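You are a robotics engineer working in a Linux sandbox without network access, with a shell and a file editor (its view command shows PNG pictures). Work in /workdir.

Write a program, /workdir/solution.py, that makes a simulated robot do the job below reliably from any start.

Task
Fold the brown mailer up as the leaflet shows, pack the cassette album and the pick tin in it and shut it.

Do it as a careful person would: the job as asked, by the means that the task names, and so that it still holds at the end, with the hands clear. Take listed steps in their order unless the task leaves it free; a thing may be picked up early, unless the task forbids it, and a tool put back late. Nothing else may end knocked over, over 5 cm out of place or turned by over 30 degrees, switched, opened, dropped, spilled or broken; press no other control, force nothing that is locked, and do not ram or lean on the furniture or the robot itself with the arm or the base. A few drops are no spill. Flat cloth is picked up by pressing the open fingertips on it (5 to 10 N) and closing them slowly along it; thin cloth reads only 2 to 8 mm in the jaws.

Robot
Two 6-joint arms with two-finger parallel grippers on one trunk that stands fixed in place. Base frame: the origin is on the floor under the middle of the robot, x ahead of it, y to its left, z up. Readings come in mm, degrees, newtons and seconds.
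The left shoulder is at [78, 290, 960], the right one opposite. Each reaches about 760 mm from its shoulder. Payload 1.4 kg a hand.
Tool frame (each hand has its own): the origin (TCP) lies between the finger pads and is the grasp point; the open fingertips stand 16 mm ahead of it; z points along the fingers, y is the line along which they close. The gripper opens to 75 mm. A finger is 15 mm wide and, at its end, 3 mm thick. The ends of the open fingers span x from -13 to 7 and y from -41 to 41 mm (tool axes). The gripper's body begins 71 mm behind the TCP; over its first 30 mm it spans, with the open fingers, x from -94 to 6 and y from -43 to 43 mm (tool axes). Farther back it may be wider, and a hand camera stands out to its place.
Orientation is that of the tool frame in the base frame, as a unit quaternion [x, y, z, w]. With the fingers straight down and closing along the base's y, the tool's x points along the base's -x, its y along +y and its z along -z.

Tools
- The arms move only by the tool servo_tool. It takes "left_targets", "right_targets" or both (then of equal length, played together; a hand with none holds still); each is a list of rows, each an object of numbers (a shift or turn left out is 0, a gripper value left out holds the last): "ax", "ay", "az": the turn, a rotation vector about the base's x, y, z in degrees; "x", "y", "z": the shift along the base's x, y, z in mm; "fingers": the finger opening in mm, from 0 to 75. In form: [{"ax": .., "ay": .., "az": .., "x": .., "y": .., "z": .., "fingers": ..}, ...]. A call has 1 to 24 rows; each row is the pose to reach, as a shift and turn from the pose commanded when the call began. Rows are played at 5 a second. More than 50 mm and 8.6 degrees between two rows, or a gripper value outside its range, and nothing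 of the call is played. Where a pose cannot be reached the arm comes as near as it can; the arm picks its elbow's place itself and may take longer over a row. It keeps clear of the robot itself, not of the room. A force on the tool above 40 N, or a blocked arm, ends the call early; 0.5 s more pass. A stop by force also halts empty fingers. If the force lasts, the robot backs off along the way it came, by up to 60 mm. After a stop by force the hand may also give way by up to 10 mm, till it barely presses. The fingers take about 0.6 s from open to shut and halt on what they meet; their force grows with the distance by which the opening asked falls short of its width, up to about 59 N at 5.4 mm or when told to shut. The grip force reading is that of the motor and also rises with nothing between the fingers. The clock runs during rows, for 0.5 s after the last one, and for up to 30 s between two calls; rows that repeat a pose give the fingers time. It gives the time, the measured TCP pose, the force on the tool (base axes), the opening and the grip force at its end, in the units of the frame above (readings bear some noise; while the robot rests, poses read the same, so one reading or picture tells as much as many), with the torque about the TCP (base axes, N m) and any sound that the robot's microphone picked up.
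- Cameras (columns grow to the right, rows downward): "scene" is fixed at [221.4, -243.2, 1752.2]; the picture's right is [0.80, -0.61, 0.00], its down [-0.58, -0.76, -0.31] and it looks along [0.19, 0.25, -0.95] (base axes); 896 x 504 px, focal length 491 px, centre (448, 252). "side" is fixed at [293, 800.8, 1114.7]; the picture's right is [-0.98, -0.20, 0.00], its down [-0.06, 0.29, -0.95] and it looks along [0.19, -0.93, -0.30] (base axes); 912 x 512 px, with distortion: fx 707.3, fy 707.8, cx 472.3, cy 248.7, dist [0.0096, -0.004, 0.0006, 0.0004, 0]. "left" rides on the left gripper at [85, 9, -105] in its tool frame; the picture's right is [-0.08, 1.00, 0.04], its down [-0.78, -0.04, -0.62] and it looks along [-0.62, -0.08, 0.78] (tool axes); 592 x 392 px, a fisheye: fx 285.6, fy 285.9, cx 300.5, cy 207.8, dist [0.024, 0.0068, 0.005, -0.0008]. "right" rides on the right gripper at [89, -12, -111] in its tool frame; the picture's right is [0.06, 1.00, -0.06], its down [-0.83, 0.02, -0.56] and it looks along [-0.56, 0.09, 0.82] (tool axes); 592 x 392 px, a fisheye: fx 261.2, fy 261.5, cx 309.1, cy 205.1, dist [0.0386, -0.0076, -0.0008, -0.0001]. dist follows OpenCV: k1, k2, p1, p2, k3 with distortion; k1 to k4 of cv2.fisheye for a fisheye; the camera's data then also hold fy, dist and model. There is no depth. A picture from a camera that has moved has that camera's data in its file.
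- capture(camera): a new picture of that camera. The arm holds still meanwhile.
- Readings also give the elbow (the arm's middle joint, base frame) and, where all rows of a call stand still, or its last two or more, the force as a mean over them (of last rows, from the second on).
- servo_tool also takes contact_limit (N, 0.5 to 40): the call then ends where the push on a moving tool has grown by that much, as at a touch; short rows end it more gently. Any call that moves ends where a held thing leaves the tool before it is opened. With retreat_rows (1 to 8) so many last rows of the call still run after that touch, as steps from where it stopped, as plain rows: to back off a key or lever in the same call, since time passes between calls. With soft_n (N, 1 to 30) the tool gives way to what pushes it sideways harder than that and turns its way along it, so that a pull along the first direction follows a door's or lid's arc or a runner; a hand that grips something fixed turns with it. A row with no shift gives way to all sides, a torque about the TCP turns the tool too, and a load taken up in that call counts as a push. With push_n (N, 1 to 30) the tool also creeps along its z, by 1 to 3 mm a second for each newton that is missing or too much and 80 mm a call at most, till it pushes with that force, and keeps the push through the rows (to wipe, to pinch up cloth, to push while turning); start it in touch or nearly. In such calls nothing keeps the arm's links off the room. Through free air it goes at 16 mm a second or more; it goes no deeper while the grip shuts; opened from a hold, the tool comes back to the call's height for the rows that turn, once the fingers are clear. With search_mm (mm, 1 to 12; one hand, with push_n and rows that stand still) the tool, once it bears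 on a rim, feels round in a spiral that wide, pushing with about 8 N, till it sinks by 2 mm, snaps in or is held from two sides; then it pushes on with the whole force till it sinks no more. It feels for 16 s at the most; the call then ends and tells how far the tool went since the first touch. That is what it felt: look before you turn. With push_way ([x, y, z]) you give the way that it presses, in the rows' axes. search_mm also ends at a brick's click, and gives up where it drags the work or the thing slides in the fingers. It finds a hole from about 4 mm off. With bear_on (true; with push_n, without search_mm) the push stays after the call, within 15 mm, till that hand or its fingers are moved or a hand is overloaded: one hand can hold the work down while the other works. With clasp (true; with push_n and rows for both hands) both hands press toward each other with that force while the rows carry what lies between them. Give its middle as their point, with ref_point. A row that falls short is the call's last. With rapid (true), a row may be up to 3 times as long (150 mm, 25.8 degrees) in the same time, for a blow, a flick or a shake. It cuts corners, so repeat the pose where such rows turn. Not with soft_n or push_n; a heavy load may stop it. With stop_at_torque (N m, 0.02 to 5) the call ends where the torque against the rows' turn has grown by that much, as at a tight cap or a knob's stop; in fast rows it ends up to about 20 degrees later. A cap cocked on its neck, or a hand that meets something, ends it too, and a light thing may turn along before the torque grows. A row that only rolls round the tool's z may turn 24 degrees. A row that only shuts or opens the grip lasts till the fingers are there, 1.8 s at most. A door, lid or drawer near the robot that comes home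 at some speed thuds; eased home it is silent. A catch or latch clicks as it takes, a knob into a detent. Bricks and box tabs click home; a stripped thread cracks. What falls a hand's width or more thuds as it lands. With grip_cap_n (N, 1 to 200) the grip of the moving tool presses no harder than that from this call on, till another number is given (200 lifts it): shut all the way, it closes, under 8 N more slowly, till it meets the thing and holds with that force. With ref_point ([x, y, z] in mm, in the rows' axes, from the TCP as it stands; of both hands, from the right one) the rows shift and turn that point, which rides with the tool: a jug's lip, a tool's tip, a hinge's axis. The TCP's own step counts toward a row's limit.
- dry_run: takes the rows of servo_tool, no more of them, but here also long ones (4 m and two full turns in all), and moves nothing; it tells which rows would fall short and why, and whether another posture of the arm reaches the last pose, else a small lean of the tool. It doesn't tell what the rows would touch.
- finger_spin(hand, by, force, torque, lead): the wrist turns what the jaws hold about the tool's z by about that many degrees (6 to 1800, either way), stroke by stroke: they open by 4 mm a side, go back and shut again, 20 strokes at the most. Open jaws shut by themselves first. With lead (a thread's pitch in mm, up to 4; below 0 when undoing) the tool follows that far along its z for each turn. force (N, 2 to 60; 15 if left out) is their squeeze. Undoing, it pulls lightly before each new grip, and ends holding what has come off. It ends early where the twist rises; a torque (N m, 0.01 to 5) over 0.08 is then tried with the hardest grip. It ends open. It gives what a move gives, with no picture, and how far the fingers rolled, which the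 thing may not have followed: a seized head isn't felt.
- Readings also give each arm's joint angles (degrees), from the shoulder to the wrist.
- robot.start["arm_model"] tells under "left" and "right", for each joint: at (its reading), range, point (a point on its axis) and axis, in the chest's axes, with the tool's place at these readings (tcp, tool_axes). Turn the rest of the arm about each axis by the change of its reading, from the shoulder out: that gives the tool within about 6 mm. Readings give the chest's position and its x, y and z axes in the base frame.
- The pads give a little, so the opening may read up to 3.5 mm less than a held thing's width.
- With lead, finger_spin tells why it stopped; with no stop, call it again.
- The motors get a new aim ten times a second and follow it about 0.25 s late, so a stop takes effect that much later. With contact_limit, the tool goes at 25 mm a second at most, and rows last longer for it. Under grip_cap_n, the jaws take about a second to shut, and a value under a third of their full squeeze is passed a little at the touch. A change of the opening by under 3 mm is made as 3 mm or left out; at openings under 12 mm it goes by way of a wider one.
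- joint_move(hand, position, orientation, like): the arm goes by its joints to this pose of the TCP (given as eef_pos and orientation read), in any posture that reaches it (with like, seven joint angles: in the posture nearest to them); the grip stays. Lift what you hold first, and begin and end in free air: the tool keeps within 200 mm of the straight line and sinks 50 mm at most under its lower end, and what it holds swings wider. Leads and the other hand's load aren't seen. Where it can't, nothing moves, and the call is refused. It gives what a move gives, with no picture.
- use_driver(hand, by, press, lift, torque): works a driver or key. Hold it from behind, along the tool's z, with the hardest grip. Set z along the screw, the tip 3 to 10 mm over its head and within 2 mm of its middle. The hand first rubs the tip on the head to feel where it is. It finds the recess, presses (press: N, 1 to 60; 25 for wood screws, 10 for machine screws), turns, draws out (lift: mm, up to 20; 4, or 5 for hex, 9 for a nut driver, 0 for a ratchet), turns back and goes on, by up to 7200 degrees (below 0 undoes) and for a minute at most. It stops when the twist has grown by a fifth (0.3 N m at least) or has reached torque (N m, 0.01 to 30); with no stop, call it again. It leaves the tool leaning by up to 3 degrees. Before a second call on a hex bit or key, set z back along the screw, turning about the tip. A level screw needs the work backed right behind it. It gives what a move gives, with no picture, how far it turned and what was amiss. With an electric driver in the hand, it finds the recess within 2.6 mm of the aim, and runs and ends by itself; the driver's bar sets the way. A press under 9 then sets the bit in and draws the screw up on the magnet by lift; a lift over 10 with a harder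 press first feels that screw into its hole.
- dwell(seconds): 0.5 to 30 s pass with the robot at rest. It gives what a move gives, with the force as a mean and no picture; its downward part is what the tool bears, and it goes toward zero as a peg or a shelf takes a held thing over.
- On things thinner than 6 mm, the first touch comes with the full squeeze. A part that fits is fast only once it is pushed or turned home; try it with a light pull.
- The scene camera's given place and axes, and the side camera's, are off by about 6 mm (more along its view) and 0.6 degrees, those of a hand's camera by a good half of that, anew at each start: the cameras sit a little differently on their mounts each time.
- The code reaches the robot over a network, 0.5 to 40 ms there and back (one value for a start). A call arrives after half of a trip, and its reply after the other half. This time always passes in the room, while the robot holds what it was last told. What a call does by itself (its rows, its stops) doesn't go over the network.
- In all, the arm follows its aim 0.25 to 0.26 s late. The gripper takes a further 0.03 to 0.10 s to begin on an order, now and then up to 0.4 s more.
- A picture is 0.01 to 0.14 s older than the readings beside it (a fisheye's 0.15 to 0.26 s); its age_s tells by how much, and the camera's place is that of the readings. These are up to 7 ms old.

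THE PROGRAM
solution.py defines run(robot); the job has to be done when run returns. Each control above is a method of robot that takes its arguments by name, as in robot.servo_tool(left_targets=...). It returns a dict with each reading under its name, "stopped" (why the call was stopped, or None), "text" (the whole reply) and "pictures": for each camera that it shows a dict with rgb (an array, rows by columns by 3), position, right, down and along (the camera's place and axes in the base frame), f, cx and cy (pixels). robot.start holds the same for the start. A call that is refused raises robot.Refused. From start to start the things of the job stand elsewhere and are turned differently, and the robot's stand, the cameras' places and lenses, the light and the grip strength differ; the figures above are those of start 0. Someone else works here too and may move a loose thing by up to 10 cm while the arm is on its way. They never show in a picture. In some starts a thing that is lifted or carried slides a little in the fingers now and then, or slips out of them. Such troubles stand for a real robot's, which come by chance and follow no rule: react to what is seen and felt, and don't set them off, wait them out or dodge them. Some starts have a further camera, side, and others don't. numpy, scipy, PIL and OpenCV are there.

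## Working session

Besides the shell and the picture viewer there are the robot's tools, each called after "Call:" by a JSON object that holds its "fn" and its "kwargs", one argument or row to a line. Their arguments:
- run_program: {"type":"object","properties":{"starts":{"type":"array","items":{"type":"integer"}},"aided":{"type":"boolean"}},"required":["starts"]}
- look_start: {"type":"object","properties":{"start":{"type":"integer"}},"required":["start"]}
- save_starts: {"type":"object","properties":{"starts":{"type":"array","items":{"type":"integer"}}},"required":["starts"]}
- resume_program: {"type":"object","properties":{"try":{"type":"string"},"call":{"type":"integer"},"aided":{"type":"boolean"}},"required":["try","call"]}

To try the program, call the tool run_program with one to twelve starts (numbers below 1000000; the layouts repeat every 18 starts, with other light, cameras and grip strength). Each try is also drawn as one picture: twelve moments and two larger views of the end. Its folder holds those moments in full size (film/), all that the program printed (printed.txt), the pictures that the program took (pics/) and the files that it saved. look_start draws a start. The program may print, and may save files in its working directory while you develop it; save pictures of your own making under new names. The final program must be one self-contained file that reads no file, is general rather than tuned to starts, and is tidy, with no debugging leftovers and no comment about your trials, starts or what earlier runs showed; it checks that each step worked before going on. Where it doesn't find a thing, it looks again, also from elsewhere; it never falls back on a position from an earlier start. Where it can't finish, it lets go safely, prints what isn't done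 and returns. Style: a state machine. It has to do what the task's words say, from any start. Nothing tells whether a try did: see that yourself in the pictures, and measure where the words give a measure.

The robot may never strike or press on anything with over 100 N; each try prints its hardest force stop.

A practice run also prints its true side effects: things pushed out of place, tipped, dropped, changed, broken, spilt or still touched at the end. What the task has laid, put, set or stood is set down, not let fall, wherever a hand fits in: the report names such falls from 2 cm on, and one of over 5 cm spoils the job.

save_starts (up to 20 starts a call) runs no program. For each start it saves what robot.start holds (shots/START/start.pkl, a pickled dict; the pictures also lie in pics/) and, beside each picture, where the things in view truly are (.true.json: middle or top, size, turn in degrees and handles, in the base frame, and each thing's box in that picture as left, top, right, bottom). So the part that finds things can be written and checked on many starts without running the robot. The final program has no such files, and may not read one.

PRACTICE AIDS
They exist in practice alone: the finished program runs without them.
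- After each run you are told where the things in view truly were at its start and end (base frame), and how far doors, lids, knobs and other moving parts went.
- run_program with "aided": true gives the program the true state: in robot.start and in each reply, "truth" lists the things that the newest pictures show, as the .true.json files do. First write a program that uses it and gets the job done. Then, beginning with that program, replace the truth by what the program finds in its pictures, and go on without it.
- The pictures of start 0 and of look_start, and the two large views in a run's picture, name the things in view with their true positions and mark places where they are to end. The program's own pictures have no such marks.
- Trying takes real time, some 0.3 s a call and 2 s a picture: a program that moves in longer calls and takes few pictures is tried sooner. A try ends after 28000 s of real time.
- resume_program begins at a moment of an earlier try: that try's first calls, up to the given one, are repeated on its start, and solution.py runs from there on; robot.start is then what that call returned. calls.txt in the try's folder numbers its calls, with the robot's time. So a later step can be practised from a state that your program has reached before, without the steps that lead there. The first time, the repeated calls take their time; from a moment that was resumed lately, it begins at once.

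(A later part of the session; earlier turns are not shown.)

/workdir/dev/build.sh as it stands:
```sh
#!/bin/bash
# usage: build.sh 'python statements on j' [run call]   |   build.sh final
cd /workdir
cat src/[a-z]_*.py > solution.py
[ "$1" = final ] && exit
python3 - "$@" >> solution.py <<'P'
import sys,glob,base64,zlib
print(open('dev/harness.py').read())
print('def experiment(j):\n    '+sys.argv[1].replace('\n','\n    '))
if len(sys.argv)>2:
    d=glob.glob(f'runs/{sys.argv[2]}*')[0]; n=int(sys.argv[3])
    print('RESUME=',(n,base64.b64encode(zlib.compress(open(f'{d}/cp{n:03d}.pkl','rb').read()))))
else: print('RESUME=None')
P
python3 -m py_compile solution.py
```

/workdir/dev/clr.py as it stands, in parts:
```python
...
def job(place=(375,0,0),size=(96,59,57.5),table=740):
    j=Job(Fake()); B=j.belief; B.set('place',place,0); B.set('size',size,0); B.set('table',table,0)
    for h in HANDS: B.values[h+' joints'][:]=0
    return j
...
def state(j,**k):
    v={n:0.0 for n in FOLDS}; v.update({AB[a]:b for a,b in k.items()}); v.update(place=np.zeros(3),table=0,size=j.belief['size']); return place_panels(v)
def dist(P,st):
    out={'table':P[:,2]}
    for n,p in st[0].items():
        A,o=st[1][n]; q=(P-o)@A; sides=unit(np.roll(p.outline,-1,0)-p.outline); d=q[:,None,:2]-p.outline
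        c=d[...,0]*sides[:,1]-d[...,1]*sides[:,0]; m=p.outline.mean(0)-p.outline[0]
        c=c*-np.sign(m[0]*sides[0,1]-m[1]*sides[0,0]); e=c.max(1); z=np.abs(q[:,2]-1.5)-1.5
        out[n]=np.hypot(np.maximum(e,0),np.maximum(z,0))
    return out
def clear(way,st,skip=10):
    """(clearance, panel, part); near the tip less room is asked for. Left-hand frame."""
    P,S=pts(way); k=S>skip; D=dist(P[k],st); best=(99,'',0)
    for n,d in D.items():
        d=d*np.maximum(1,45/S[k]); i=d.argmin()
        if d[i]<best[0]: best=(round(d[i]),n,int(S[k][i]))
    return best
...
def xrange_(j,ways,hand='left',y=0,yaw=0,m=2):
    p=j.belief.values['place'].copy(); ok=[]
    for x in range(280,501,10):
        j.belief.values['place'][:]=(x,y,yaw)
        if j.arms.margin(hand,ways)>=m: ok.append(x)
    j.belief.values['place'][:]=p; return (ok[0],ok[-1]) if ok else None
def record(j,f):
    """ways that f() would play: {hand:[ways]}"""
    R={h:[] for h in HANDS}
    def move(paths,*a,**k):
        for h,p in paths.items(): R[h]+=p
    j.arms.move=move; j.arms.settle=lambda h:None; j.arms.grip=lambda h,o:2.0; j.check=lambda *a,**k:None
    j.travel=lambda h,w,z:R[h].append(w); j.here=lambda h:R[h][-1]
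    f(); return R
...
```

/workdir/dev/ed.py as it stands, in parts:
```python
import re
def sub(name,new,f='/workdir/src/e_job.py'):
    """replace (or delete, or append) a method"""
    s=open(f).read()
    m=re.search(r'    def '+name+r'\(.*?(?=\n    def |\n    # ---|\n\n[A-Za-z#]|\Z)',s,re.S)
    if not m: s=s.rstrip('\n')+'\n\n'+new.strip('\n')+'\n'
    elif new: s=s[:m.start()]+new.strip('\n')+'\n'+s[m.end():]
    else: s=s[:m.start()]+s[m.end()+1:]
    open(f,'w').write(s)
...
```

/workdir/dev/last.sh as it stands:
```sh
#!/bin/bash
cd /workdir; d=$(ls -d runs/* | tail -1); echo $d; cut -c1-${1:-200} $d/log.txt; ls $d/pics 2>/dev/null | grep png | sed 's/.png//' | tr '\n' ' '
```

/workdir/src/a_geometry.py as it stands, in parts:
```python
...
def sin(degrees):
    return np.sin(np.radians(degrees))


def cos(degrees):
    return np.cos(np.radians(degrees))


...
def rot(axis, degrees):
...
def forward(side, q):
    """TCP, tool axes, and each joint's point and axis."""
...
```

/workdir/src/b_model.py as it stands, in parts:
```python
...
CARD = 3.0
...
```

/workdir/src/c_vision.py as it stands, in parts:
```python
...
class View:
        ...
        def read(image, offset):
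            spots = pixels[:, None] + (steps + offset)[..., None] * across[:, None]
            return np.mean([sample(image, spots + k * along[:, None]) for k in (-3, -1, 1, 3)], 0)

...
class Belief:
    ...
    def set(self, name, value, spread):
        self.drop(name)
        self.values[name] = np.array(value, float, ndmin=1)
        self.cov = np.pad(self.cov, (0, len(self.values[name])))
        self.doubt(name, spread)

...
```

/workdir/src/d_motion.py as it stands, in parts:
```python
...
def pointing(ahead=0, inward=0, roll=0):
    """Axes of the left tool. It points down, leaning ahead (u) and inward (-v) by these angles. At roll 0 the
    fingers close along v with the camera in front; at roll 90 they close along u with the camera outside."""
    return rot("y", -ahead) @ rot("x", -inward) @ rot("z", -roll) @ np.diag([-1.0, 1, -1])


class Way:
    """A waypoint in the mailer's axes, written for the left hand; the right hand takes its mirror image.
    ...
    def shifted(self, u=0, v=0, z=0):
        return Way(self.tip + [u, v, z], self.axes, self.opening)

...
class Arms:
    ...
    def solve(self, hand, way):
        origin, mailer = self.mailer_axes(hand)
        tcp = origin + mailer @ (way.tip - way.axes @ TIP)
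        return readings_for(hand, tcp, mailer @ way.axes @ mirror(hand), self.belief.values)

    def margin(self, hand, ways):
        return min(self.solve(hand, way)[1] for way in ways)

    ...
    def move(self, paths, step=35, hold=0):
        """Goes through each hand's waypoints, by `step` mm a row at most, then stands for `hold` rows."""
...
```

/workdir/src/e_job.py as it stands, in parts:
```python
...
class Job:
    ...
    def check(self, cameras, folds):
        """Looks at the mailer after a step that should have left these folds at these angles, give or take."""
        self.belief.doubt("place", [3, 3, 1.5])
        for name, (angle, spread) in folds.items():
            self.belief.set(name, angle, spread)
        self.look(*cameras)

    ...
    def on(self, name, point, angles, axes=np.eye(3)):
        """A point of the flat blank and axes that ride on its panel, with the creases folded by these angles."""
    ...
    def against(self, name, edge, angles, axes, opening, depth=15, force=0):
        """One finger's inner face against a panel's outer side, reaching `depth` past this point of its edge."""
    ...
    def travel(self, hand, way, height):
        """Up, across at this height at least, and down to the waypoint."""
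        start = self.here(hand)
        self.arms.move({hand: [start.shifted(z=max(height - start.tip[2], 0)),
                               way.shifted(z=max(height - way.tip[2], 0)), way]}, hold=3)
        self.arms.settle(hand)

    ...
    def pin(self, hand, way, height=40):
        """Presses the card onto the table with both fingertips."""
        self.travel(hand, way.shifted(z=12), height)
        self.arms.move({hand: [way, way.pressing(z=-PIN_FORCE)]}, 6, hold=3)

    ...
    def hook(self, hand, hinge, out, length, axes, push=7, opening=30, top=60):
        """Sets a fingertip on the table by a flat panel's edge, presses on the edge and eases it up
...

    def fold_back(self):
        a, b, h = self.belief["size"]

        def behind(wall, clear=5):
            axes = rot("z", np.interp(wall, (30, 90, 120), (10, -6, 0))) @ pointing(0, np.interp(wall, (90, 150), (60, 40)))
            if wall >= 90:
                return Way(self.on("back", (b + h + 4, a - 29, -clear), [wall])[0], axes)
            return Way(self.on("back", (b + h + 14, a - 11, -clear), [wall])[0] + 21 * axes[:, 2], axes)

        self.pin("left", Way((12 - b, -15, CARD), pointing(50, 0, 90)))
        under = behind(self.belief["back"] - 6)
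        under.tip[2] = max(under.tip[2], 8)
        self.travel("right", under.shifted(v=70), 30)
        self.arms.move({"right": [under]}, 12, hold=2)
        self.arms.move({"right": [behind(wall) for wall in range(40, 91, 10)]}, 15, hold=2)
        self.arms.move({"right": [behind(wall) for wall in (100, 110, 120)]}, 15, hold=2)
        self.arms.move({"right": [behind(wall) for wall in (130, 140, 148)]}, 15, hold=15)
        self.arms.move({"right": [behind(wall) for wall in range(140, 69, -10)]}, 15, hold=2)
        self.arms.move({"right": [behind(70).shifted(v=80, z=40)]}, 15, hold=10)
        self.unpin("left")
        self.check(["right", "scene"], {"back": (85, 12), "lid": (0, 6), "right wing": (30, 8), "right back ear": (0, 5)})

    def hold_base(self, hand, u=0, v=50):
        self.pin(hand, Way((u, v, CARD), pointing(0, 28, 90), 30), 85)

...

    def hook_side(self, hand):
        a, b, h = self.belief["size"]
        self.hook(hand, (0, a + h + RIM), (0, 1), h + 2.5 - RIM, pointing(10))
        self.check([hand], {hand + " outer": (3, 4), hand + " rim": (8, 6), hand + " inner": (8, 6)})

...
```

```bash
cd /workdir && dev/last.sh
```

```text
runs/042_start0
55 AID (0.0 0.0 -0.2) 0 bm=[395,-36,739]-85/0 ca=[509,304,771]-88/0 pt=[470,-324,746]140/0 lfe=1 F=1 B=76 L=1 rbe=-4 rlw=32
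56 travel l(-99 63 22) e(2 1 -2) F(0 0 1)  lbe=-4
58 travel r(53 168 155) e(-1 0 -1) F(2 0 0)  
59 fold_front r(78 39 158) e(2 -1 2) F(-2 2 0)  
60 fold_front r(164 41 117) e(2 1 3) F(-2 0 0)  bm=[397,-36,753]-85/14 B=60 L=0
61 fold_front l(-68 60 23) e(1 -2 2) F(0 1 1)  
62 fold_front r(86 40 154) e(0 0 0) F(2 -1 0)  bm=[396,-36,749]-85/10
63 travel r(22 56 26) e(-1 1 1) F(0 0 0)  
64 fold_front r(21 52 2) e(-2 -3 -1) F(1 2 22) l(-70 62 20) e(-1 0 0) F(-2 2 -1)  bm=[404,-31,739]-90/0 F=9 row=1
65 fold_front l(-73 60 24) e(-2 -2 0) F(0 -1 -3)  F=8
66 fold_front l(-38 61 61) e(7 -1 7) F(1 -2 -1)  bm=[407,-30,739]-91/0 F=0
67 fold_front l(-13 64 40) e(0 2 -2) F(-1 1 1)  
68 fold_front l(-68 58 97) e(2 -4 3) F(0 0 -1)  
69 AID (0.0 0.1 -0.1) [170] 
File "solution.py", line 1042, in experiment | File "solution.py", line 1030, in need | <run_path>.Failed: F=0.0 | 
70 snap ('scene',) 
END bm=[407,-30,739]-91/0 ca=[509,304,771]-88/0 pt=[470,-324,746]140/0 lfe=1 lbe=-4 B=60 row=1 rbe=-4 rlw=32
077_scene 095_left 096_scene 
```

```bash
cd /workdir
cat > /tmp/e.py <<'E'
import sys; sys.path.insert(0,'/workdir')
from dev.ed import *
sub('fold_front','''
    def raise_front(self):
        """The right hand tips the mailer back by its lid; the left takes the front wall and bends it against the table."""
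        a, b, h = self.belief["size"]
        back, lid = self.belief["back"], self.belief["lid"]

        def on_lid(tilt):
            return Way(self.on("lid", (3 * b + h - 18, 40, CARD + 4), (back - tilt, lid))[0], pointing(25, 20, 90))

        def grip(tilt, wall, lean=None, depth=24, opening=0):
            reach = h - 1 - depth
            point = (b - 2 * b * cos(tilt) - reach * cos(wall), 35, CARD / 2 + 2 * b * sin(tilt) + reach * sin(wall))
            return Way(point, pointing(lean or 90 - wall, 15, 90), opening)

        self.travel("left", grip(20, 20, 45, -18, 60), 60)
        self.travel("right", on_lid(-12).shifted(v=a + 30), 150)
        self.arms.move({"right": [on_lid(-12), on_lid(-4)]})
        self.arms.move({"right": [on_lid(tilt) for tilt in (0, 10, 20, 30, 37)]}, 8)
        self.arms.move({"left": [grip(20, 20, 45, 24, 60)]}, 12, hold=2)
        self.arms.move({"left": [grip(20, 20, 50, 24, 20), grip(17, 32, 50, 24, 0)]}, 5, hold=3)
        self.arms.move({"right": [on_lid(20), on_lid(0), on_lid(-12), on_lid(-12).shifted(v=a + 30)]}, 20)
        self.arms.move({"left": [grip(10, 50), grip(0, 60), grip(0, 80), grip(0, 100)]}, 10, hold=10)
        self.arms.move({"left": [grip(0, 80), grip(0, 55)]}, 10, hold=2)
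        self.arms.move({"left": [grip(0, 55, None, 24, 34), grip(0, 55, None, -15, 34)]}, 15, hold=5)
        self.check(["left"], {"front": (48, 10), "back": (back - 15, 8)})

    def fold_front(self):
        a, b, h = self.belief["size"]

        def before(wall, force=1):
            axes = pointing(np.interp(wall, (75, 140), (35, 46)), 18, 90)
            return self.against("front", (1 - b - h, 52), [wall], axes, 34, 18, force * (1.5 + wall / 45))

        self.hold_base("right", b - 34, 50)
        self.travel("left", before(self.belief["front"] - 10, 0), 60)
        self.arms.move({"left": [before(wall) for wall in (60, 75, 90)]}, 8, hold=2)
        self.arms.move({"left": [before(wall) for wall in (100, 115, 130, 143)]}, 10, hold=15)
        self.arms.move({"left": [before(wall, 0) for wall in range(130, 59, -10)] + [before(60, 0).shifted(-25, 0, 50)]}, 15, hold=10)
        self.check(["left"], {"front": (80, 12)})
''')
E
python3 /tmp/e.py; cat > /tmp/t.py <<'E'
import sys; sys.path.insert(0,'/workdir')
from dev.clr import *
j=job((393,-33,5)); j.belief.set('back',76,0)
R=record(j,j.raise_front)
print([(round(j.arms.margin('left',[w])),min(gap(j,w,x) for x in R['right'])) for w in R['left']])
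j.belief.set('front',48,0)
R=record(j,j.fold_front)
print([(round(j.arms.margin('left',[w])),min(gap(j,w,x) for x in R['right'])) for w in R['left']])
E
python3 /tmp/t.py
```

```text
[(-7, 139), (12, 118), (5, 132), (6, 131), (16, 113), (23, 95), (39, 21), (45, -31), (39, 21), (19, 113), (19, 113), (8, 115)]
[(16, 71), (23, 53), (27, 47), (31, 44), (33, 41), (32, 38), (30, 38), (28, 35), (30, 37), (31, 39), (32, 41), (33, 44), (31, 46), (28, 49), (26, 53), (23, 57), (14, 75)]
```

```bash
cd /workdir && python3 - <<'E'
from dev.ed import *
rep("grip(20, 20, 45, -18, 60)","grip(20, 20, 36, -14, 60)")
from dev.clr import *
j=job((393,-33,5)); j.belief.set('back',76,0)
R=record(j,j.raise_front)
print([(round(j.arms.margin('left',[w])),gap(j,w,R['right'][-1])) for w in R['left']])
st=state(j,B=60); print([clear(w,st)[:2] for w in R['left']])
E
dev/build.sh 'j.check([]); j.raise_front(); need("F",30); j.fold_front(); need("F",55); j.fold_front_ear("left"); snap("scene")' 025 55
```

```text
[(-1, 145), (12, 141), (5, 153), (6, 153), (16, 137), (23, 130), (39, 103), (45, 92), (39, 103), (19, 141), (19, 141), (8, 136)]
[(75, 'table'), (51, 'table'), (61, 'front'), (67, 'front'), (68, 'front'), (56, 'front'), (71, 'front'), (71, 'base'), (71, 'front'), (51, 'front'), (43, 'front'), (78, 'table')]
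```

Call:
{"fn": "resume_program", "kwargs": {
  "try": "025_start0",
  "call": 55,
  "aided": true
}}

```text
start 0: the program ran to its end; ended at 156 s after 20 calls; force stops 0; side effects: order is still touched; picture: runs/043_start0/film.png
truly, at the start (base frame, mm): brown mailer middle [386.0, 23.0, 739.0], turned -93.0 degrees; cassette album middle [509.0, 304.0, 771.0], turned -88.0 degrees; brown mailer inside top [390.0, 23.0, 740.0], turned -93.0 degrees; pick tin middle [470.0, -324.0, 746.0], turned 140.0 degrees; brown mailer left front ear middle [308.0, 147.0, 739.0], turned to -0.0 degrees (shut 90.0, open 0.0); brown mailer left outer wall middle [393.0, 151.0, 739.0], turned to -0.0 degrees (shut 90.0, open 0.0); brown mailer left wall top middle [394.0, 183.0, 739.0], turned to 0.0 degrees (shut 90.0, open 0.0); brown mailer front wall middle [301.0, 27.0, 739.0], turned to 0.0 degrees (shut 90.0, open 0.0); brown mailer left inner wall middle [396.0, 215.0, 739.0], turned to 0.0 degrees (shut 90.0, open 0.0); brown mailer left back ear middle [477.0, 139.0, 739.0], turned to 0.0 degrees (shut 90.0, open 0.0); brown mailer back wall middle [472.0, 19.0, 739.0], turned to -0.0 degrees (shut 90.0, open 0.0); brown mailer right front ear middle [296.0, -93.0, 739.0], turned to -0.0 degrees (shut 90.0, open 0.0); brown mailer right outer wall middle [380.0, -104.0, 739.0], turned to -0.0 degrees (shut 90.0, open 0.0); brown mailer left lid wing middle [562.0, 123.0, 739.0], turned to 0.0 degrees (shut 90.0, open 0.0); brown mailer lid middle [556.0, 15.0, 739.0], turned to -0.0 degrees (shut 90.0, open 0.0); brown mailer right wall top middle [378.0, -137.0, 739.0], turned to 0.0 degrees (shut 90.0, open 0.0)
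truly, at the end (base frame, mm): brown mailer middle [409.0, -34.0, 739.0], turned -92.0 degrees; cassette album middle [509.0, 304.0, 771.0], turned -88.0 degrees; brown mailer inside top [413.0, -34.0, 740.0], turned -92.0 degrees; pick tin middle [470.0, -324.0, 746.0], turned 140.0 degrees; brown mailer right outer wall middle [404.0, -162.0, 739.0], turned to 0.1 degrees (shut 90.0, open 0.0); brown mailer back wall middle [480.0, -37.0, 765.0], turned to 61.1 degrees (shut 90.0, open 0.0); brown mailer right back ear middle [476.0, -157.0, 763.0], turned to -3.8 degrees (shut 90.0, open 0.0); brown mailer front wall middle [335.0, -31.0, 762.0], turned to 51.7 degrees (shut 90.0, open 0.0); brown mailer right wall top middle [403.0, -194.0, 739.0], turned to 0.0 degrees (shut 90.0, open 0.0); brown mailer right front ear middle [331.0, -151.0, 761.0], turned to 0.0 degrees (shut 90.0, open 0.0); brown mailer right lid wing middle [508.0, -143.0, 844.0], turned to 32.2 degrees (shut 90.0, open 0.0); brown mailer left front ear middle [340.0, 89.0, 761.0], turned to 1.0 degrees (shut 90.0, open 0.0); brown mailer lid middle [521.0, -39.0, 838.0], turned to -0.8 degrees (shut 90.0, open 0.0); brown mailer right inner wall middle [402.0, -226.0, 739.0], turned to -0.0 degrees (shut 90.0, open 0.0); brown mailer left back ear middle [485.0, 83.0, 763.0], turned to -3.8 degrees (shut 90.0, open 0.0); brown mailer left outer wall middle [414.0, 93.0, 739.0], turned to 0.0 degrees (shut 90.0, open 0.0)
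truly, parts that move: brown mailer left front ear turns from 90 (shut) to 0 (open) degrees: -0 at the start, -0 to 1 on the way, 1 at the end; brown mailer left outer wall turns from 90 (shut) to 0 (open) degrees: -0 at the start, -0 to 0.6 on the way, 0 at the end; brown mailer left wall top turns from 90 (shut) to 0 (open) degrees: 0 at the start, 0 to 0.1 on the way, 0.1 at the end; brown mailer front wall turns from 90 (shut) to 0 (open) degrees: 0 at the start, 0 to 95.2 on the way, 51.7 at the end; brown mailer left inner wall turns from 90 (shut) to 0 (open) degrees: 0 at the start, 0 to 0 on the way, 0 at the end; brown mailer left back ear turns from 90 (shut) to 0 (open) degrees: 0 at the start, -3.8 to 0 on the way, -3.8 at the end; brown mailer back wall turns from 90 (shut) to 0 (open) degrees: -0 at the start, -0 to 76.2 on the way, 61.1 at the end; brown mailer right front ear turns from 90 (shut) to 0 (open) degrees: -0 at the start, -0 to -0 on the way, 0 at the end
```

```bash
cd /workdir && dev/last.sh
```

```text
runs/043_start0
55 AID (0.0 0.0 -0.2) 0 bm=[395,-36,739]-85/0 ca=[509,304,771]-88/0 pt=[470,-324,746]140/0 lfe=1 F=1 B=76 L=1 rbe=-4 rlw=32
56 travel l(-116 35 65) e(2 0 0) F(0 -1 -1)  
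58 travel r(53 167 155) e(-1 -1 -2) F(2 0 0)  
59 raise_front r(77 40 157) e(2 0 2) F(-2 1 0)  
60 raise_front r(173 42 107) e(1 2 2) F(-2 1 1)  bm=[401,-36,763]-85/25 B=66 L=0
61 raise_front l(-82 36 50) e(1 1 -2) F(0 0 1)  
62 raise_front l(-77 36 56) e(4 1 3) F(-1 -1 2)  bm=[399,-36,756]-84/17 low=1 F=20 B=58 L=-1
63 raise_front r(55 170 157) e(1 2 0) F(2 0 0)  
64 raise_front l(-39 31 37) e(12 -4 2) F(0 1 4)  bm=[410,-41,739]-85/0 low=0 F=95 lbe=-4 B=59
65 raise_front l(-76 34 31) e(0 -1 1) F(-1 0 3)  bm=[394,-40,739]-85/0 F=54 B=60
66 raise_front l(-100 34 61) e(-1 -1 -1) F(0 0 -1)  bm=[395,-39,739]-85/0 F=50
67 AID (-0.0 0.0 0.0) [149] 
68 travel r(22 51 17) e(-1 1 2) F(0 0 1)  
69 pin r(19 51 2) e(-3 1 -1) F(-1 3 22)  
70 travel l(-79 54 31) e(0 2 -1) F(0 0 1)  
71 fold_front l(-46 48 54) e(1 -4 2) F(-3 0 2)  bm=[396,-39,739]-85/0 F=83
72 fold_front l(-26 58 29) e(-11 6 -12) F(-6 2 2)  bm=[408,-35,739]-92/0 F=79 B=61
73 fold_front l(-91 47 97) e(-1 -5 2) F(0 0 -1)  bm=[409,-34,739]-92/0 F=52
74 AID (-0.1 0.1 -0.1) [99] 
File "solution.py", line 1051, in experiment | File "solution.py", line 1039, in need | <run_path>.Failed: F=51.7 | 
75 snap ('scene',) 
END bm=[409,-34,739]-92/0 ca=[509,304,771]-88/0 pt=[470,-324,746]140/0 lfe=1 F=52 lbe=-4 B=61 L=-1 rbe=-4 rlw=32
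077_scene 093_left 102_left 103_scene 
```

```bash
cd /workdir
python3 - <<'E'
from dev.clr import *
j=job((393,0,0)); a,b,h=j.belief['size']
st=state(j,B=60,rlw=32)
for wall in (125,135,145):
  for beta in (0,15,30,42):
    for v in (0,60):
        r=h-25; w=Way((-b-r*cos(wall),v,1.5+r*sin(wall)),pointing(90-wall,beta,90),0)
        j.belief.values['place'][0]=340
        q=j.arms.solve('left',w)[0]; J=forward(1,q)[2][3:5]-[340,0,740]; X=np.vstack([J,J.mean(0),w.tip+w.axes@[-46,0,-135]])
        print(wall,beta,v,xrange_(j,[w]),xrange_(j,[w],y=-60),xrange_(j,[w],yaw=25),clear(w,st,30)[:2],round(min(d.min() for d in dist(X,st).values())-50),q.round())
E
```

```text
Traceback (most recent call last):
  File "<stdin>", line 3, in <module>
  File "/workdir/dev/clr.py", line 41, in state
    v={n:0.0 for n in FOLDS}; v.update({AB[a]:b for a,b in k.items()}); v.update(place=np.zeros(3),table=0,size=j.belief['size']); return place_panels(v)
                                        ~~^^^
KeyError: 'rlw'
```

```bash
cd /workdir && echo "AB.update(rlw='right wing',llw='left wing',low='left outer',row='right outer',lwt='left rim',rwt='right rim',liw='left inner',riw='right inner')
def wrist(j,w,st):
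    'clearance of the fat wrist to the mailer (left hand)'
    o,M=j.arms.mailer_axes('left'); J=(forward(1,j.arms.solve('left',w)[0])[2][3:5]-o)@M; X=np.vstack([J,J.mean(0),w.tip+w.axes@[-46,0,-135]])
    return round(min(d.min() for d in dist(X,st).values())-50)" >> dev/clr.py
python3 - <<'E'
from dev.clr import *
j=job((340,0,0)); a,b,h=j.belief['size']
st=state(j,B=60,rlw=32)
for wall in (125,135,145):
  for beta in (0,15,30,42):
    for v in (0,60):
        r=h-25; w=Way((-b-r*cos(wall),v,1.5+r*sin(wall)),pointing(90-wall,beta,90),0)
        print(wall,beta,v,xrange_(j,[w]),xrange_(j,[w],y=-60),xrange_(j,[w],yaw=-25),clear(w,st,30)[:2],wrist(j,w,st),j.arms.solve('left',w)[0].round())
E
```

```text
125 0 0 (280, 320) None (280, 280) (30, 'right wing') 32 [ 45.  74.  41.  91.  66. -51.]
125 0 60 (280, 360) (280, 320) (280, 310) (43, 'lid') 32 [ 40.  62.  66.  80.  68. -56.]
125 15 0 (280, 380) (280, 350) (280, 320) (41, 'lid') 31 [ 41.  60.  67.  71.  56. -50.]
125 15 60 (280, 410) (280, 380) (280, 330) (41, 'lid') 31 [ 34.  53.  81.  67.  58. -57.]
125 30 0 (280, 440) (280, 410) (280, 350) (40, 'lid') 32 [ 36.  51.  86.  52.  46. -48.]
125 30 60 (280, 450) (280, 440) (280, 340) (40, 'lid') 32 [ 29.  47.  95.  54.  47. -58.]
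125 42 0 (280, 470) (280, 460) (280, 370) (25, 'left outer') 33 [ 32.  45. 100.  35.  37. -44.]
125 42 60 (280, 480) (280, 470) (280, 350) (25, 'left inner') 35 [ 24.  43. 105.  42.  38. -57.]
135 0 0 None None None (7, 'tuck') 5 [ 43.  91.  14. 112.  61. -57.]
135 0 60 (280, 300) None None (7, 'tuck') -8 [ 37.  75.  46.  97.  65. -62.]
135 15 0 (280, 330) (280, 300) None (5, 'tuck') -6 [ 38.  74.  46.  89.  51. -56.]
135 15 60 (280, 350) (280, 330) None (5, 'tuck') -6 [ 32.  65.  65.  83.  54. -62.]
135 30 0 (280, 390) (280, 370) (280, 280) (8, 'lid') -5 [ 34.  62.  71.  68.  41. -53.]
135 30 60 (280, 390) (280, 390) (280, 280) (10, 'lid') -5 [ 27.  58.  80.  69.  44. -62.]
135 42 0 (280, 430) (280, 420) (280, 310) (10, 'lid') -1 [ 30.  55.  87.  50.  33. -48.]
135 42 60 (280, 430) (280, 430) (280, 290) (10, 'lid') 2 [ 23.  54.  92.  58.  35. -61.]
145 0 0 None None None (0, 'lid') -20 [ 41.  95.  14. 119.  57. -63.]
145 0 60 None None None (0, 'lid') -47 [ 36.  95.  14. 120.  61. -68.]
145 15 0 None None None (0, 'back') -39 [ 36.  94.  14. 113.  47. -62.]
145 15 60 (280, 290) None None (0, 'back') -49 [ 31.  81.  42. 102.  51. -68.]
145 30 0 (280, 330) (280, 320) None (0, 'back') -40 [ 32.  76.  50.  87.  37. -59.]
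145 30 60 (280, 330) (280, 330) None (0, 'back') -40 [ 25.  71.  64.  86.  41. -68.]
145 42 0 (280, 380) (280, 380) None (0, 'back') -33 [ 29.  67.  71.  68.  28. -54.]
145 42 60 (280, 370) (280, 380) None (0, 'back') -30 [ 22.  65.  77.  75.  32. -67.]
```

```bash
cd /workdir && python3 - <<'E'
from dev.ed import *
sub('raise_front','')
sub('fold_front','''
    def fold_front(self):
        """The right hand tips the mailer back by its lid; the left takes the front wall and bends it against the table."""
        a, b, h = self.belief["size"]
        back, lid = self.belief["back"], self.belief["lid"]

        def on_lid(tilt):
            return Way(self.on("lid", (3 * b + h - 18, 40, CARD + 4), (back - tilt, lid))[0], pointing(25, 20, 90))

        def grip(tilt, wall, lean=None, depth=24, opening=0):
            reach = h - 1 - depth
            point = (b - 2 * b * cos(tilt) - reach * cos(wall), 35, CARD / 2 + 2 * b * sin(tilt) + reach * sin(wall))
            return Way(point, pointing(lean or 90 - wall, 34, 90), opening)

        self.travel("left", grip(20, 20, 34, -14, 60), 60)
        self.travel("right", on_lid(-12).shifted(v=a + 30), 150)
        self.arms.move({"right": [on_lid(-12), on_lid(-4)]})
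        self.arms.move({"right": [on_lid(tilt) for tilt in (0, 10, 20, 30, 36)]}, 8)
        self.arms.move({"left": [grip(20, 20, 45, 24, 60)]}, 12, hold=2)
        self.arms.move({"left": [grip(20, 20, 50, 24, 20), grip(17, 32, 50, 24, 0)]}, 5, hold=3)
        self.arms.move({"right": [on_lid(20), on_lid(0), on_lid(-12), on_lid(-12).shifted(v=a + 30)]}, 20)
        self.arms.move({"left": [grip(10, 50), grip(0, 60), grip(0, 80), grip(0, 100).shifted(-10)]}, 12)
        self.arms.move({"left": [grip(0, 120).shifted(-20), grip(0, 142).shifted(-40)]}, 12, hold=24)
        self.arms.move({"left": [grip(0, 120).shifted(-20), grip(0, 100), grip(0, 88)]}, 12, hold=2)
        self.arms.move({"left": [grip(0, 88, None, 24, 34), grip(0, 88, None, -15, 34)]}, 15, hold=5)
        self.check(["left"], {"front": (80, 10), "back": (back - 15, 8)})
''')
from dev.clr import *
j=job((393,-33,5)); j.belief.set('back',76,0)
R=record(j,j.fold_front)
print([(round(j.arms.margin('left',[w])),gap(j,w,R['right'][-1])) for w in R['left']])
j.belief.set('front',78,0); j.belief.set('back',62,0)
for f in (j.fold_front_ear,j.fold_back_ear):
    R=record(j,lambda:f('left'))
    for hold in (Way((10,50,3),pointing(0,28,90),30,force=(0,0,-16)),Way((0,20,3),pointing(0,40,45),50,force=(0,0,-16)),Way((0,60,3),pointing(0,45,30),50,force=(0,0,-16))):
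        print(round(j.arms.margin('left',R['left'])),[gap(j,w,hold) for w in R['left'][:12]],clear(hold,state(j,B=80,F=80,rlw=32))[:2])
E
```

```text
[(-3, 163), (7, 163), (3, 178), (3, 177), (11, 160), (19, 153), (37, 134), (52, 139), (44, 137), (20, 149), (44, 137), (57, 138), (45, 136), (45, 136), (47, 116)]
20 [113, 113, 106, 107, 97, 85, 73, 62, 53, 44, 35, 31] (15, 'left wing')
20 [118, 118, 116, 108, 97, 85, 74, 65, 54, 45, 38, 36] (-12, 'table')
20 [166, 167, 165, 157, 147, 136, 125, 116, 106, 97, 89, 86] (-31, 'table')
23 [196, 156, 158, 158, 154, 147, 138, 128, 118, 97, 62, 35] (15, 'left wing')
23 [191, 150, 151, 153, 149, 142, 133, 123, 113, 102, 90, 78] (-12, 'table')
23 [239, 201, 201, 198, 194, 187, 179, 168, 157, 146, 136, 128] (-31, 'table')
```

```bash
cd /workdir && python3 - <<'E'
from dev.ed import *
rep("pointing(lean or 90 - wall, 34, 90)","pointing(lean or 90 - wall, 30, 90)")
rep("grip(20, 20, 34, -14, 60)","grip(20, 20, 28, -10, 60)")
E
dev/build.sh 'j.check([]); j.fold_front(); need("F",55); j.hold_base("right",10,50); j.fold_front_ear("left"); j.fold_back_ear("left"); snap("scene")' 025 55
```

```text
(no output)
```

Call:
{"fn": "resume_program", "kwargs": {
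  "try": "025_start0",
  "call": 55,
  "aided": true
}}

```text
start 0: the program ran to its end; ended at 186 s after 29 calls; force stops 0; side effects: order is still touched; picture: runs/044_start0/film.png
truly, at the start (base frame, mm): brown mailer middle [386.0, 23.0, 739.0], turned -93.0 degrees; cassette album middle [509.0, 304.0, 771.0], turned -88.0 degrees; brown mailer inside top [390.0, 23.0, 740.0], turned -93.0 degrees; pick tin middle [470.0, -324.0, 746.0], turned 140.0 degrees; brown mailer left front ear middle [308.0, 147.0, 739.0], turned to -0.0 degrees (shut 90.0, open 0.0); brown mailer left outer wall middle [393.0, 151.0, 739.0], turned to -0.0 degrees (shut 90.0, open 0.0); brown mailer left wall top middle [394.0, 183.0, 739.0], turned to 0.0 degrees (shut 90.0, open 0.0); brown mailer front wall middle [301.0, 27.0, 739.0], turned to 0.0 degrees (shut 90.0, open 0.0); brown mailer left inner wall middle [396.0, 215.0, 739.0], turned to 0.0 degrees (shut 90.0, open 0.0); brown mailer left back ear middle [477.0, 139.0, 739.0], turned to 0.0 degrees (shut 90.0, open 0.0); brown mailer back wall middle [472.0, 19.0, 739.0], turned to -0.0 degrees (shut 90.0, open 0.0); brown mailer right front ear middle [296.0, -93.0, 739.0], turned to -0.0 degrees (shut 90.0, open 0.0); brown mailer right outer wall middle [380.0, -104.0, 739.0], turned to -0.0 degrees (shut 90.0, open 0.0); brown mailer left lid wing middle [562.0, 123.0, 739.0], turned to 0.0 degrees (shut 90.0, open 0.0); brown mailer lid middle [556.0, 15.0, 739.0], turned to -0.0 degrees (shut 90.0, open 0.0); brown mailer right wall top middle [378.0, -137.0, 739.0], turned to 0.0 degrees (shut 90.0, open 0.0)
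truly, at the end (base frame, mm): brown mailer middle [391.0, -45.0, 739.0], turned -87.0 degrees; cassette album middle [509.0, 304.0, 771.0], turned -88.0 degrees; brown mailer inside top [395.0, -45.0, 740.0], turned -87.0 degrees; pick tin middle [470.0, -324.0, 746.0], turned 140.0 degrees; brown mailer right outer wall middle [397.0, -172.0, 739.0], turned to 0.6 degrees (shut 90.0, open 0.0); brown mailer back wall middle [464.0, -41.0, 763.0], turned to 55.8 degrees (shut 90.0, open 0.0); brown mailer right back ear middle [470.0, -161.0, 761.0], turned to -3.0 degrees (shut 90.0, open 0.0); brown mailer front wall middle [326.0, -48.0, 767.0], turned to 72.3 degrees (shut 90.0, open 0.0); brown mailer right front ear middle [331.0, -168.0, 765.0], turned to -1.1 degrees (shut 90.0, open 0.0); brown mailer left inner wall middle [382.0, 147.0, 739.0], turned to 0.0 degrees (shut 90.0, open 0.0); brown mailer right wall top middle [399.0, -205.0, 740.0], turned to 0.1 degrees (shut 90.0, open 0.0); brown mailer left wall top middle [383.0, 115.0, 739.0], turned to 0.1 degrees (shut 90.0, open 0.0); brown mailer left back ear middle [438.0, 57.0, 776.0], turned to 80.6 degrees (shut 90.0, open 0.0); brown mailer left outer wall middle [385.0, 83.0, 739.0], turned to 0.0 degrees (shut 90.0, open 0.0); brown mailer left lid wing middle [507.0, 69.0, 833.0], turned to 0.1 degrees (shut 90.0, open 0.0); brown mailer left front ear middle [345.0, 53.0, 773.0], turned to 79.5 degrees (shut 90.0, open 0.0)
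truly, parts that move: brown mailer left front ear turns from 90 (shut) to 0 (open) degrees: -0 at the start, -6.1 to 141.5 on the way, 79.5 at the end; brown mailer left outer wall turns from 90 (shut) to 0 (open) degrees: -0 at the start, -0 to 0.7 on the way, 0 at the end; brown mailer left wall top turns from 90 (shut) to 0 (open) degrees: 0 at the start, 0 to 0.1 on the way, 0.1 at the end; brown mailer front wall turns from 90 (shut) to 0 (open) degrees: 0 at the start, 0 to 138.9 on the way, 72.3 at the end; brown mailer left inner wall turns from 90 (shut) to 0 (open) degrees: 0 at the start, 0 to 0 on the way, 0 at the end; brown mailer left back ear turns from 90 (shut) to 0 (open) degrees: 0 at the start, -4.6 to 143.6 on the way, 80.6 at the end; brown mailer back wall turns from 90 (shut) to 0 (open) degrees: -0 at the start, -0 to 76.2 on the way, 55.8 at the end; brown mailer right front ear turns from 90 (shut) to 0 (open) degrees: -0 at the start, -6.1 to -0 on the way, -1.1 at the end
```

```bash
cd /workdir && dev/last.sh
```

```text
runs/044_start0
55 AID (0.0 0.0 -0.2) 0 bm=[395,-36,739]-85/0 ca=[509,304,771]-88/0 pt=[470,-324,746]140/0 lfe=1 F=1 B=76 L=1 rbe=-4 rlw=32
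56 travel l(-112 35 62) e(2 0 -2) F(0 -1 -1)  
58 travel r(53 168 155) e(-1 0 -1) F(2 0 0)  
59 fold_front r(78 38 157) e(2 -2 2) F(-2 1 0)  
60 fold_front r(171 41 108) e(1 1 1) F(-2 1 1)  bm=[401,-36,763]-85/24 B=66 L=0
61 fold_front l(-83 35 52) e(-1 0 0) F(0 0 1)  bm=[400,-36,762]-85/23 B=65
62 fold_front l(-78 36 56) e(3 1 3) F(-1 1 1)  bm=[400,-37,759]-85/20 F=7 B=60
63 fold_front r(55 171 157) e(1 2 1) F(1 -1 0)  bm=[400,-38,758]-84/19 F=18 B=61
64 fold_front l(-46 31 38) e(15 -4 3) F(-1 1 2)  bm=[404,-42,740]-85/1 low=1 F=94 lbe=-4
66 fold_front l(-65 31 27) e(5 -4 4) F(0 0 4)  bm=[360,-45,740]-86/1 lfe=-6 low=0 F=139 lbe=-3 B=34 rfe=-6 L=-2 rbe=-3
67 fold_front l(-60 31 38) e(-2 -4 2) F(1 -1 1)  bm=[390,-45,740]-87/0 lfe=-1 F=88 B=48 rfe=-1
68 fold_front l(-58 32 77) e(2 -3 2) F(0 0 -1)  bm=[391,-44,739]-87/0 F=80
69 AID (-0.0 0.0 0.0) [135] 
70 travel r(8 48 15) e(-2 -2 0) F(-1 0 0)  row=1
71 pin r(8 53 2) e(-2 3 -1) F(0 2 21)  
73 travel l(-54 118 40) e(-1 0 -1) F(0 0 1)  
74 fold_front_ear l(-14 79 54) e(3 2 1) F(-2 1 0)  lfe=86 F=86
75 fold_front_ear l(-28 43 51) e(2 0 0) F(1 0 1)  lfe=142 F=72
76 fold_front_ear l(-16 104 108) e(4 -3 4) F(0 0 -1)  lfe=80
77 AID (-0.0 0.0 -0.0) [118] 
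78 travel l(93 175 34) e(2 0 1) F(0 0 0)  
79 fold_back_ear l(90 142 5) e(5 12 -3) F(2 9 4)  bm=[391,-45,739]-87/0 lbe=-5 B=44
80 fold_back_ear l(42 102 44) e(-2 0 -1) F(1 1 -1)  lbe=87 B=61
81 fold_back_ear l(52 65 41) e(0 -3 3) F(-1 1 1)  lbe=144 B=56 L=-1
82 fold_back_ear l(26 177 89) e(0 0 0) F(1 0 -1)  lbe=81
83 AID (0.2 1.0 -0.1) [191] 
84 snap ('scene',) 
END bm=[391,-45,739]-87/0 ca=[509,304,771]-88/0 pt=[470,-324,746]140/0 lfe=80 F=72 lbe=81 B=56 rfe=-1 row=1 L=-1 rbe=-3 rlw=32
077_scene 096_left 106_left 114_left 115_scene 
```

```bash
cd /workdir
python3 - <<'E'
from dev.ed import *
sub('fold_front','''
    def front_grip(self, wall, v, inward, tilt=0, lean=None, depth=24, opening=0):
        """The left fingers about the front wall, which stands at this angle to the table."""
        a, b, h = self.belief["size"]
        reach = h - 1 - depth
        point = (b - 2 * b * cos(tilt) - reach * cos(wall), v, CARD / 2 + 2 * b * sin(tilt) + reach * sin(wall))
        return Way(point, pointing(lean or 90 - wall, inward, 90), opening)

    def raise_front(self):
        """The right hand tips the mailer back by its lid; the left takes the front wall and bends it against the table."""
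        a, b, h = self.belief["size"]
        back, lid = self.belief["back"], self.belief["lid"]

        def on_lid(tilt):
            return Way(self.on("lid", (3 * b + h - 18, 40, CARD + 4), (back - tilt, lid))[0], pointing(25, 20, 90))

        def grip(wall, *rest):
            return self.front_grip(wall, 30, 15, *rest)

        self.travel("left", grip(20, 20, 30, -12, 60), 60)
        self.travel("right", on_lid(-12).shifted(v=a + 30), 150)
        self.arms.move({"right": [on_lid(-12), on_lid(-4)]})
        self.arms.move({"right": [on_lid(tilt) for tilt in (0, 10, 20, 33)]}, 8)
        self.arms.move({"left": [grip(20, 20, 45, 24, 60)]}, 12, hold=2)
        self.arms.move({"left": [grip(20, 20, 50, 24, 20)]}, 5, hold=2)
        self.arms.move({"right": [on_lid(15), on_lid(0), on_lid(-12), on_lid(-12).shifted(v=a + 30)],
                        "left": [grip(32, 17, 50)]}, 10)
        self.arms.move({"left": [grip(50, 10), grip(60), grip(80), grip(110)]}, 12, hold=10)
        self.arms.move({"left": [grip(80), grip(62)]}, 12, hold=2)
        self.arms.move({"left": [grip(62, 0, None, 24, 34), grip(62, 0, None, -15, 34)]}, 15, hold=5)
        self.check(["left"], {"front": (56, 10), "back": (back - 15, 8)})

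    def fold_front(self):
        a, b, h = self.belief["size"]
        wall = self.belief["front"]

        def grip(wall, depth=24, opening=0):
            return self.front_grip(wall, a - 18, 38, 0, None, depth, opening)

        self.travel("left", grip(wall + 8, -12, 44), 60)
        self.arms.move({"left": [grip(wall + 8, 24, 44)]}, 12, hold=2)
        self.arms.grip("left", 0)
        self.arms.move({"left": [grip(80), grip(100), grip(120), grip(143).shifted(-15)]}, 12, hold=20)
        self.arms.move({"left": [grip(120), grip(100), grip(88)]}, 12, hold=2)
        self.arms.move({"left": [grip(88, 24, 34), grip(88, -15, 34)]}, 15, hold=5)
        self.check(["left"], {"front": (80, 8), "back": (self.belief["back"], 8)})
''')
s=open('src/e_job.py').read()
i=s.index('        def behind(wall, clear=5):'); k=s.index('        self.pin("left", Way((12 - b, -15')
s=s[:i]+s[k:]
s=s.replace('''    def fold_back(self):
        a, b, h = self.belief["size"]

''','''    def behind(self, wall, clear=5):
        """A fingertip behind the back wall's top corner, when the wall stands at this angle."""
        a, b, h = self.belief["size"]
        axes = rot("z", np.interp(wall, (30, 90, 120), (10, -6, 0))) @ pointing(0, np.interp(wall, (90, 150), (60, 40)))
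        if wall >= 90:
            return Way(self.on("back", (b + h + 4, a - 29, -clear), [wall])[0], axes)
        return Way(self.on("back", (b + h + 14, a - 11, -clear), [wall])[0] + 21 * axes[:, 2], axes)

    def fold_back(self):
        b, behind = self.belief["size"][1], self.behind
''')
open('src/e_job.py','w').write(s)
sub('hook_side','''
    def stand_walls(self, hand):
        """Pushes the front and back walls upright, where their creases' friction keeps them."""
        a, b, h = self.belief["size"]
        front, back = self.belief["front"], self.belief["back"]

        def before(wall):
            return self.against("front", (1 - b - h, a - 25), [wall], pointing(30, 20, 90), 30)

        self.travel(hand, self.behind(back - 8).shifted(v=50), 85)
        self.arms.move({hand: [self.behind(wall) for wall in (back - 8, 80, 89)] + [self.behind(89).shifted(-12)]}, 12, hold=5)
        self.arms.move({hand: [self.behind(72), self.behind(72).shifted(v=70, z=20)]}, 8)
        self.travel(hand, before(front - 12), 85)
        self.arms.move({hand: [before(96)]}, 8, hold=5)
        self.arms.move({hand: [before(70), before(70).shifted(-10, 0, 45)]}, 8, hold=5)
        self.check([hand], {"front": (82, 5), "back": (77, 5)})

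    def hook_side(self, hand):
        a, b, h = self.belief["size"]
        self.hook(hand, (0, a + h + 3), (0, 1), h - 0.5, pointing(10))
        self.check([hand], {hand + " outer": (6, 4), hand + " rim": (35, 10), hand + " inner": (12, 8)})
''')
E
dev/build.sh 'j.check([]); j.raise_front(); need("F",40); j.fold_front(); need("F",65); QUIET.append(1); j.hold_base("right",10,50); j.stand_walls("left"); j.fold_back_ear("left"); j.fold_front_ear("left"); j.unpin("right",80); j.travel("right",Way((0,170,90),pointing(0,30,60)),90); j.hold_base("left",0,30); j.fold_back_ear("right"); j.fold_front_ear("right"); QUIET.pop(); j.stand_walls("right"); j.hook_side("right"); snap("scene")' 025 55
```

```text
(no output)
```

```bash
cd /workdir && python3 - <<'E'
from dev.clr import *
j=job((393,-33,5))
j.belief.set('front',78,0); j.belief.set('back',72,0)
Rs=[record(j,lambda:f('left'))['left'] for f in (j.fold_front_ear,j.fold_back_ear,j.stand_walls,j.roll_side)]
st=state(j,B=80,F=80,lfe=80,lbe=80); st2=state(j,B=90,F=90,lfe=90,lbe=90,low=90,lwt=90,liw=90,llw=32)
for p,ax,op in (((0,30,3),(0,28,90),30),((0,40,3),(0,33,90),30),((0,40,3),(8,33,90),3),((0,30,3),(10,40,90),3),((0,15,3),(10,40,45),3),((0,25,3),(10,35,60),3),((0,10,3),(15,38,20),3)):
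    hold=Way(p,pointing(*ax),op,force=(0,0,-16))
    print(p,ax,[min(gap(j,w,hold) for w in R) for R in Rs],clear(hold,st)[:2],clear(hold,st2)[:2],wrist(j,hold,st2))
print([gap(j,w,Way((0,40,3),pointing(8,33,90))) for w in Rs[3]])
E
```

```text
(0, 30, 3) (0, 28, 90) [15, 12, 29, 8] (25, 'left back ear') (7, 'left wing') 7
(0, 40, 3) (0, 33, 90) [33, 26, 43, 28] (12, 'left back ear') (0, 'left wing') 2
(0, 40, 3) (8, 33, 90) [32, 28, 40, 30] (6, 'left front ear') (3, 'left rim') 20
(0, 30, 3) (10, 40, 90) [37, 34, 48, 35] (2, 'left front ear') (0, 'left front ear') 17
(0, 15, 3) (10, 40, 45) [36, 59, 69, 19] (0, 'lid') (0, 'lid') -11
(0, 25, 3) (10, 35, 60) [24, 37, 46, 14] (6, 'left back ear') (0, 'lid') 6
(0, 10, 3) (15, 38, 20) [46, 66, 80, 38] (0, 'lid') (0, 'lid') -12
[194, 184, 173, 161, 143, 118, 96, 72, 49, 26, 20, 46, 20, 34, 30, 32, 37, 43, 47, 50, 50, 73]
```

```bash
cd /workdir && python3 - <<'E'
from dev.ed import *
sub('hold_base','''
    def hold_base(self, hand, u=5, v=44):
        self.pin(hand, Way((u, v, CARD), pointing(4, 30, 90), 16), 85)
''')
E
dev/build.sh 'j.check([]); j.raise_front(); need("F",40); j.fold_front(); need("F",65); QUIET.append(1); j.hold_base("right"); j.stand_walls("left"); j.fold_back_ear("left"); j.fold_front_ear("left"); j.unpin("right",80); j.travel("right",Way((0,170,90),pointing(0,30,60)),90); j.hold_base("left"); j.fold_back_ear("right"); j.fold_front_ear("right"); QUIET.pop(); j.stand_walls("right"); j.hook_side("right"); snap("scene")' 025 55
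```

```text
(no output)
```

Call:
{"fn": "resume_program", "kwargs": {
  "try": "025_start0",
  "call": 55,
  "aided": true
}}

```text
start 0: the program ran to its end; ended at 148 s after 18 calls; force stops 0; side effects: order front is still touched; order left dust is still touched; picture: runs/045_start0/film.png
truly, at the start (base frame, mm): brown mailer middle [386.0, 23.0, 739.0], turned -93.0 degrees; cassette album middle [509.0, 304.0, 771.0], turned -88.0 degrees; brown mailer inside top [390.0, 23.0, 740.0], turned -93.0 degrees; pick tin middle [470.0, -324.0, 746.0], turned 140.0 degrees; brown mailer left front ear middle [308.0, 147.0, 739.0], turned to -0.0 degrees (shut 90.0, open 0.0); brown mailer left outer wall middle [393.0, 151.0, 739.0], turned to -0.0 degrees (shut 90.0, open 0.0); brown mailer left wall top middle [394.0, 183.0, 739.0], turned to 0.0 degrees (shut 90.0, open 0.0); brown mailer front wall middle [301.0, 27.0, 739.0], turned to 0.0 degrees (shut 90.0, open 0.0); brown mailer left inner wall middle [396.0, 215.0, 739.0], turned to 0.0 degrees (shut 90.0, open 0.0); brown mailer left back ear middle [477.0, 139.0, 739.0], turned to 0.0 degrees (shut 90.0, open 0.0); brown mailer back wall middle [472.0, 19.0, 739.0], turned to -0.0 degrees (shut 90.0, open 0.0); brown mailer right front ear middle [296.0, -93.0, 739.0], turned to -0.0 degrees (shut 90.0, open 0.0); brown mailer right outer wall middle [380.0, -104.0, 739.0], turned to -0.0 degrees (shut 90.0, open 0.0); brown mailer left lid wing middle [562.0, 123.0, 739.0], turned to 0.0 degrees (shut 90.0, open 0.0); brown mailer lid middle [556.0, 15.0, 739.0], turned to -0.0 degrees (shut 90.0, open 0.0); brown mailer right wall top middle [378.0, -137.0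, 739.0], turned to 0.0 degrees (shut 90.0, open 0.0)
truly, at the end (base frame, mm): brown mailer middle [419.0, -52.0, 756.0], turned -79.0 degrees; cassette album middle [509.0, 304.0, 771.0], turned -88.0 degrees; brown mailer inside top [423.0, -51.0, 757.0], turned -79.0 degrees; pick tin middle [470.0, -324.0, 746.0], turned 140.0 degrees; brown mailer left front ear middle [362.0, 60.0, 789.0], turned to -4.0 degrees (shut 90.0, open 0.0); brown mailer left outer wall middle [395.0, 73.0, 755.0], turned to 3.2 degrees (shut 90.0, open 0.0); brown mailer front wall middle [387.0, -58.0, 791.0], turned to 123.6 degrees (shut 90.0, open 0.0); brown mailer left wall top middle [389.0, 105.0, 756.0], turned to 0.1 degrees (shut 90.0, open 0.0); brown mailer left back ear middle [469.0, 80.0, 758.0], turned to -3.6 degrees (shut 90.0, open 0.0); brown mailer left inner wall middle [384.0, 137.0, 757.0], turned to 0.0 degrees (shut 90.0, open 0.0); brown mailer right front ear middle [409.0, -176.0, 793.0], turned to 0.0 degrees (shut 90.0, open 0.0); brown mailer back wall middle [491.0, -38.0, 763.0], turned to 63.6 degrees (shut 90.0, open 0.0); brown mailer right lid wing middle [559.0, -130.0, 836.0], turned to 32.2 degrees (shut 90.0, open 0.0); brown mailer right wall top middle [449.0, -209.0, 760.0], turned to 0.0 degrees (shut 90.0, open 0.0); brown mailer right inner wall middle [455.0, -241.0, 761.0], turned to 0.0 degrees (shut 90.0, open 0.0); brown mailer left lid wing middle [528.0, 81.0, 822.0], turned to -3.0 degrees (shut 90.0, open 0.0)
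truly, parts that move: brown mailer left front ear turns from 90 (shut) to 0 (open) degrees: -0 at the start, -4 to 1 on the way, -4 at the end; brown mailer left outer wall turns from 90 (shut) to 0 (open) degrees: -0 at the start, -0 to 3.2 on the way, 3.2 at the end; brown mailer left wall top turns from 90 (shut) to 0 (open) degrees: 0 at the start, 0 to 0.1 on the way, 0.1 at the end; brown mailer front wall turns from 90 (shut) to 0 (open) degrees: 0 at the start, 0 to 123.6 on the way, 123.6 at the end; brown mailer left inner wall turns from 90 (shut) to 0 (open) degrees: 0 at the start, 0 to 0 on the way, 0 at the end; brown mailer left back ear turns from 90 (shut) to 0 (open) degrees: 0 at the start, -3.8 to 0 on the way, -3.6 at the end; brown mailer back wall turns from 90 (shut) to 0 (open) degrees: -0 at the start, -0 to 76.2 on the way, 63.6 at the end; brown mailer right front ear turns from 90 (shut) to 0 (open) degrees: -0 at the start, -0 to -0 on the way, 0 at the end
```

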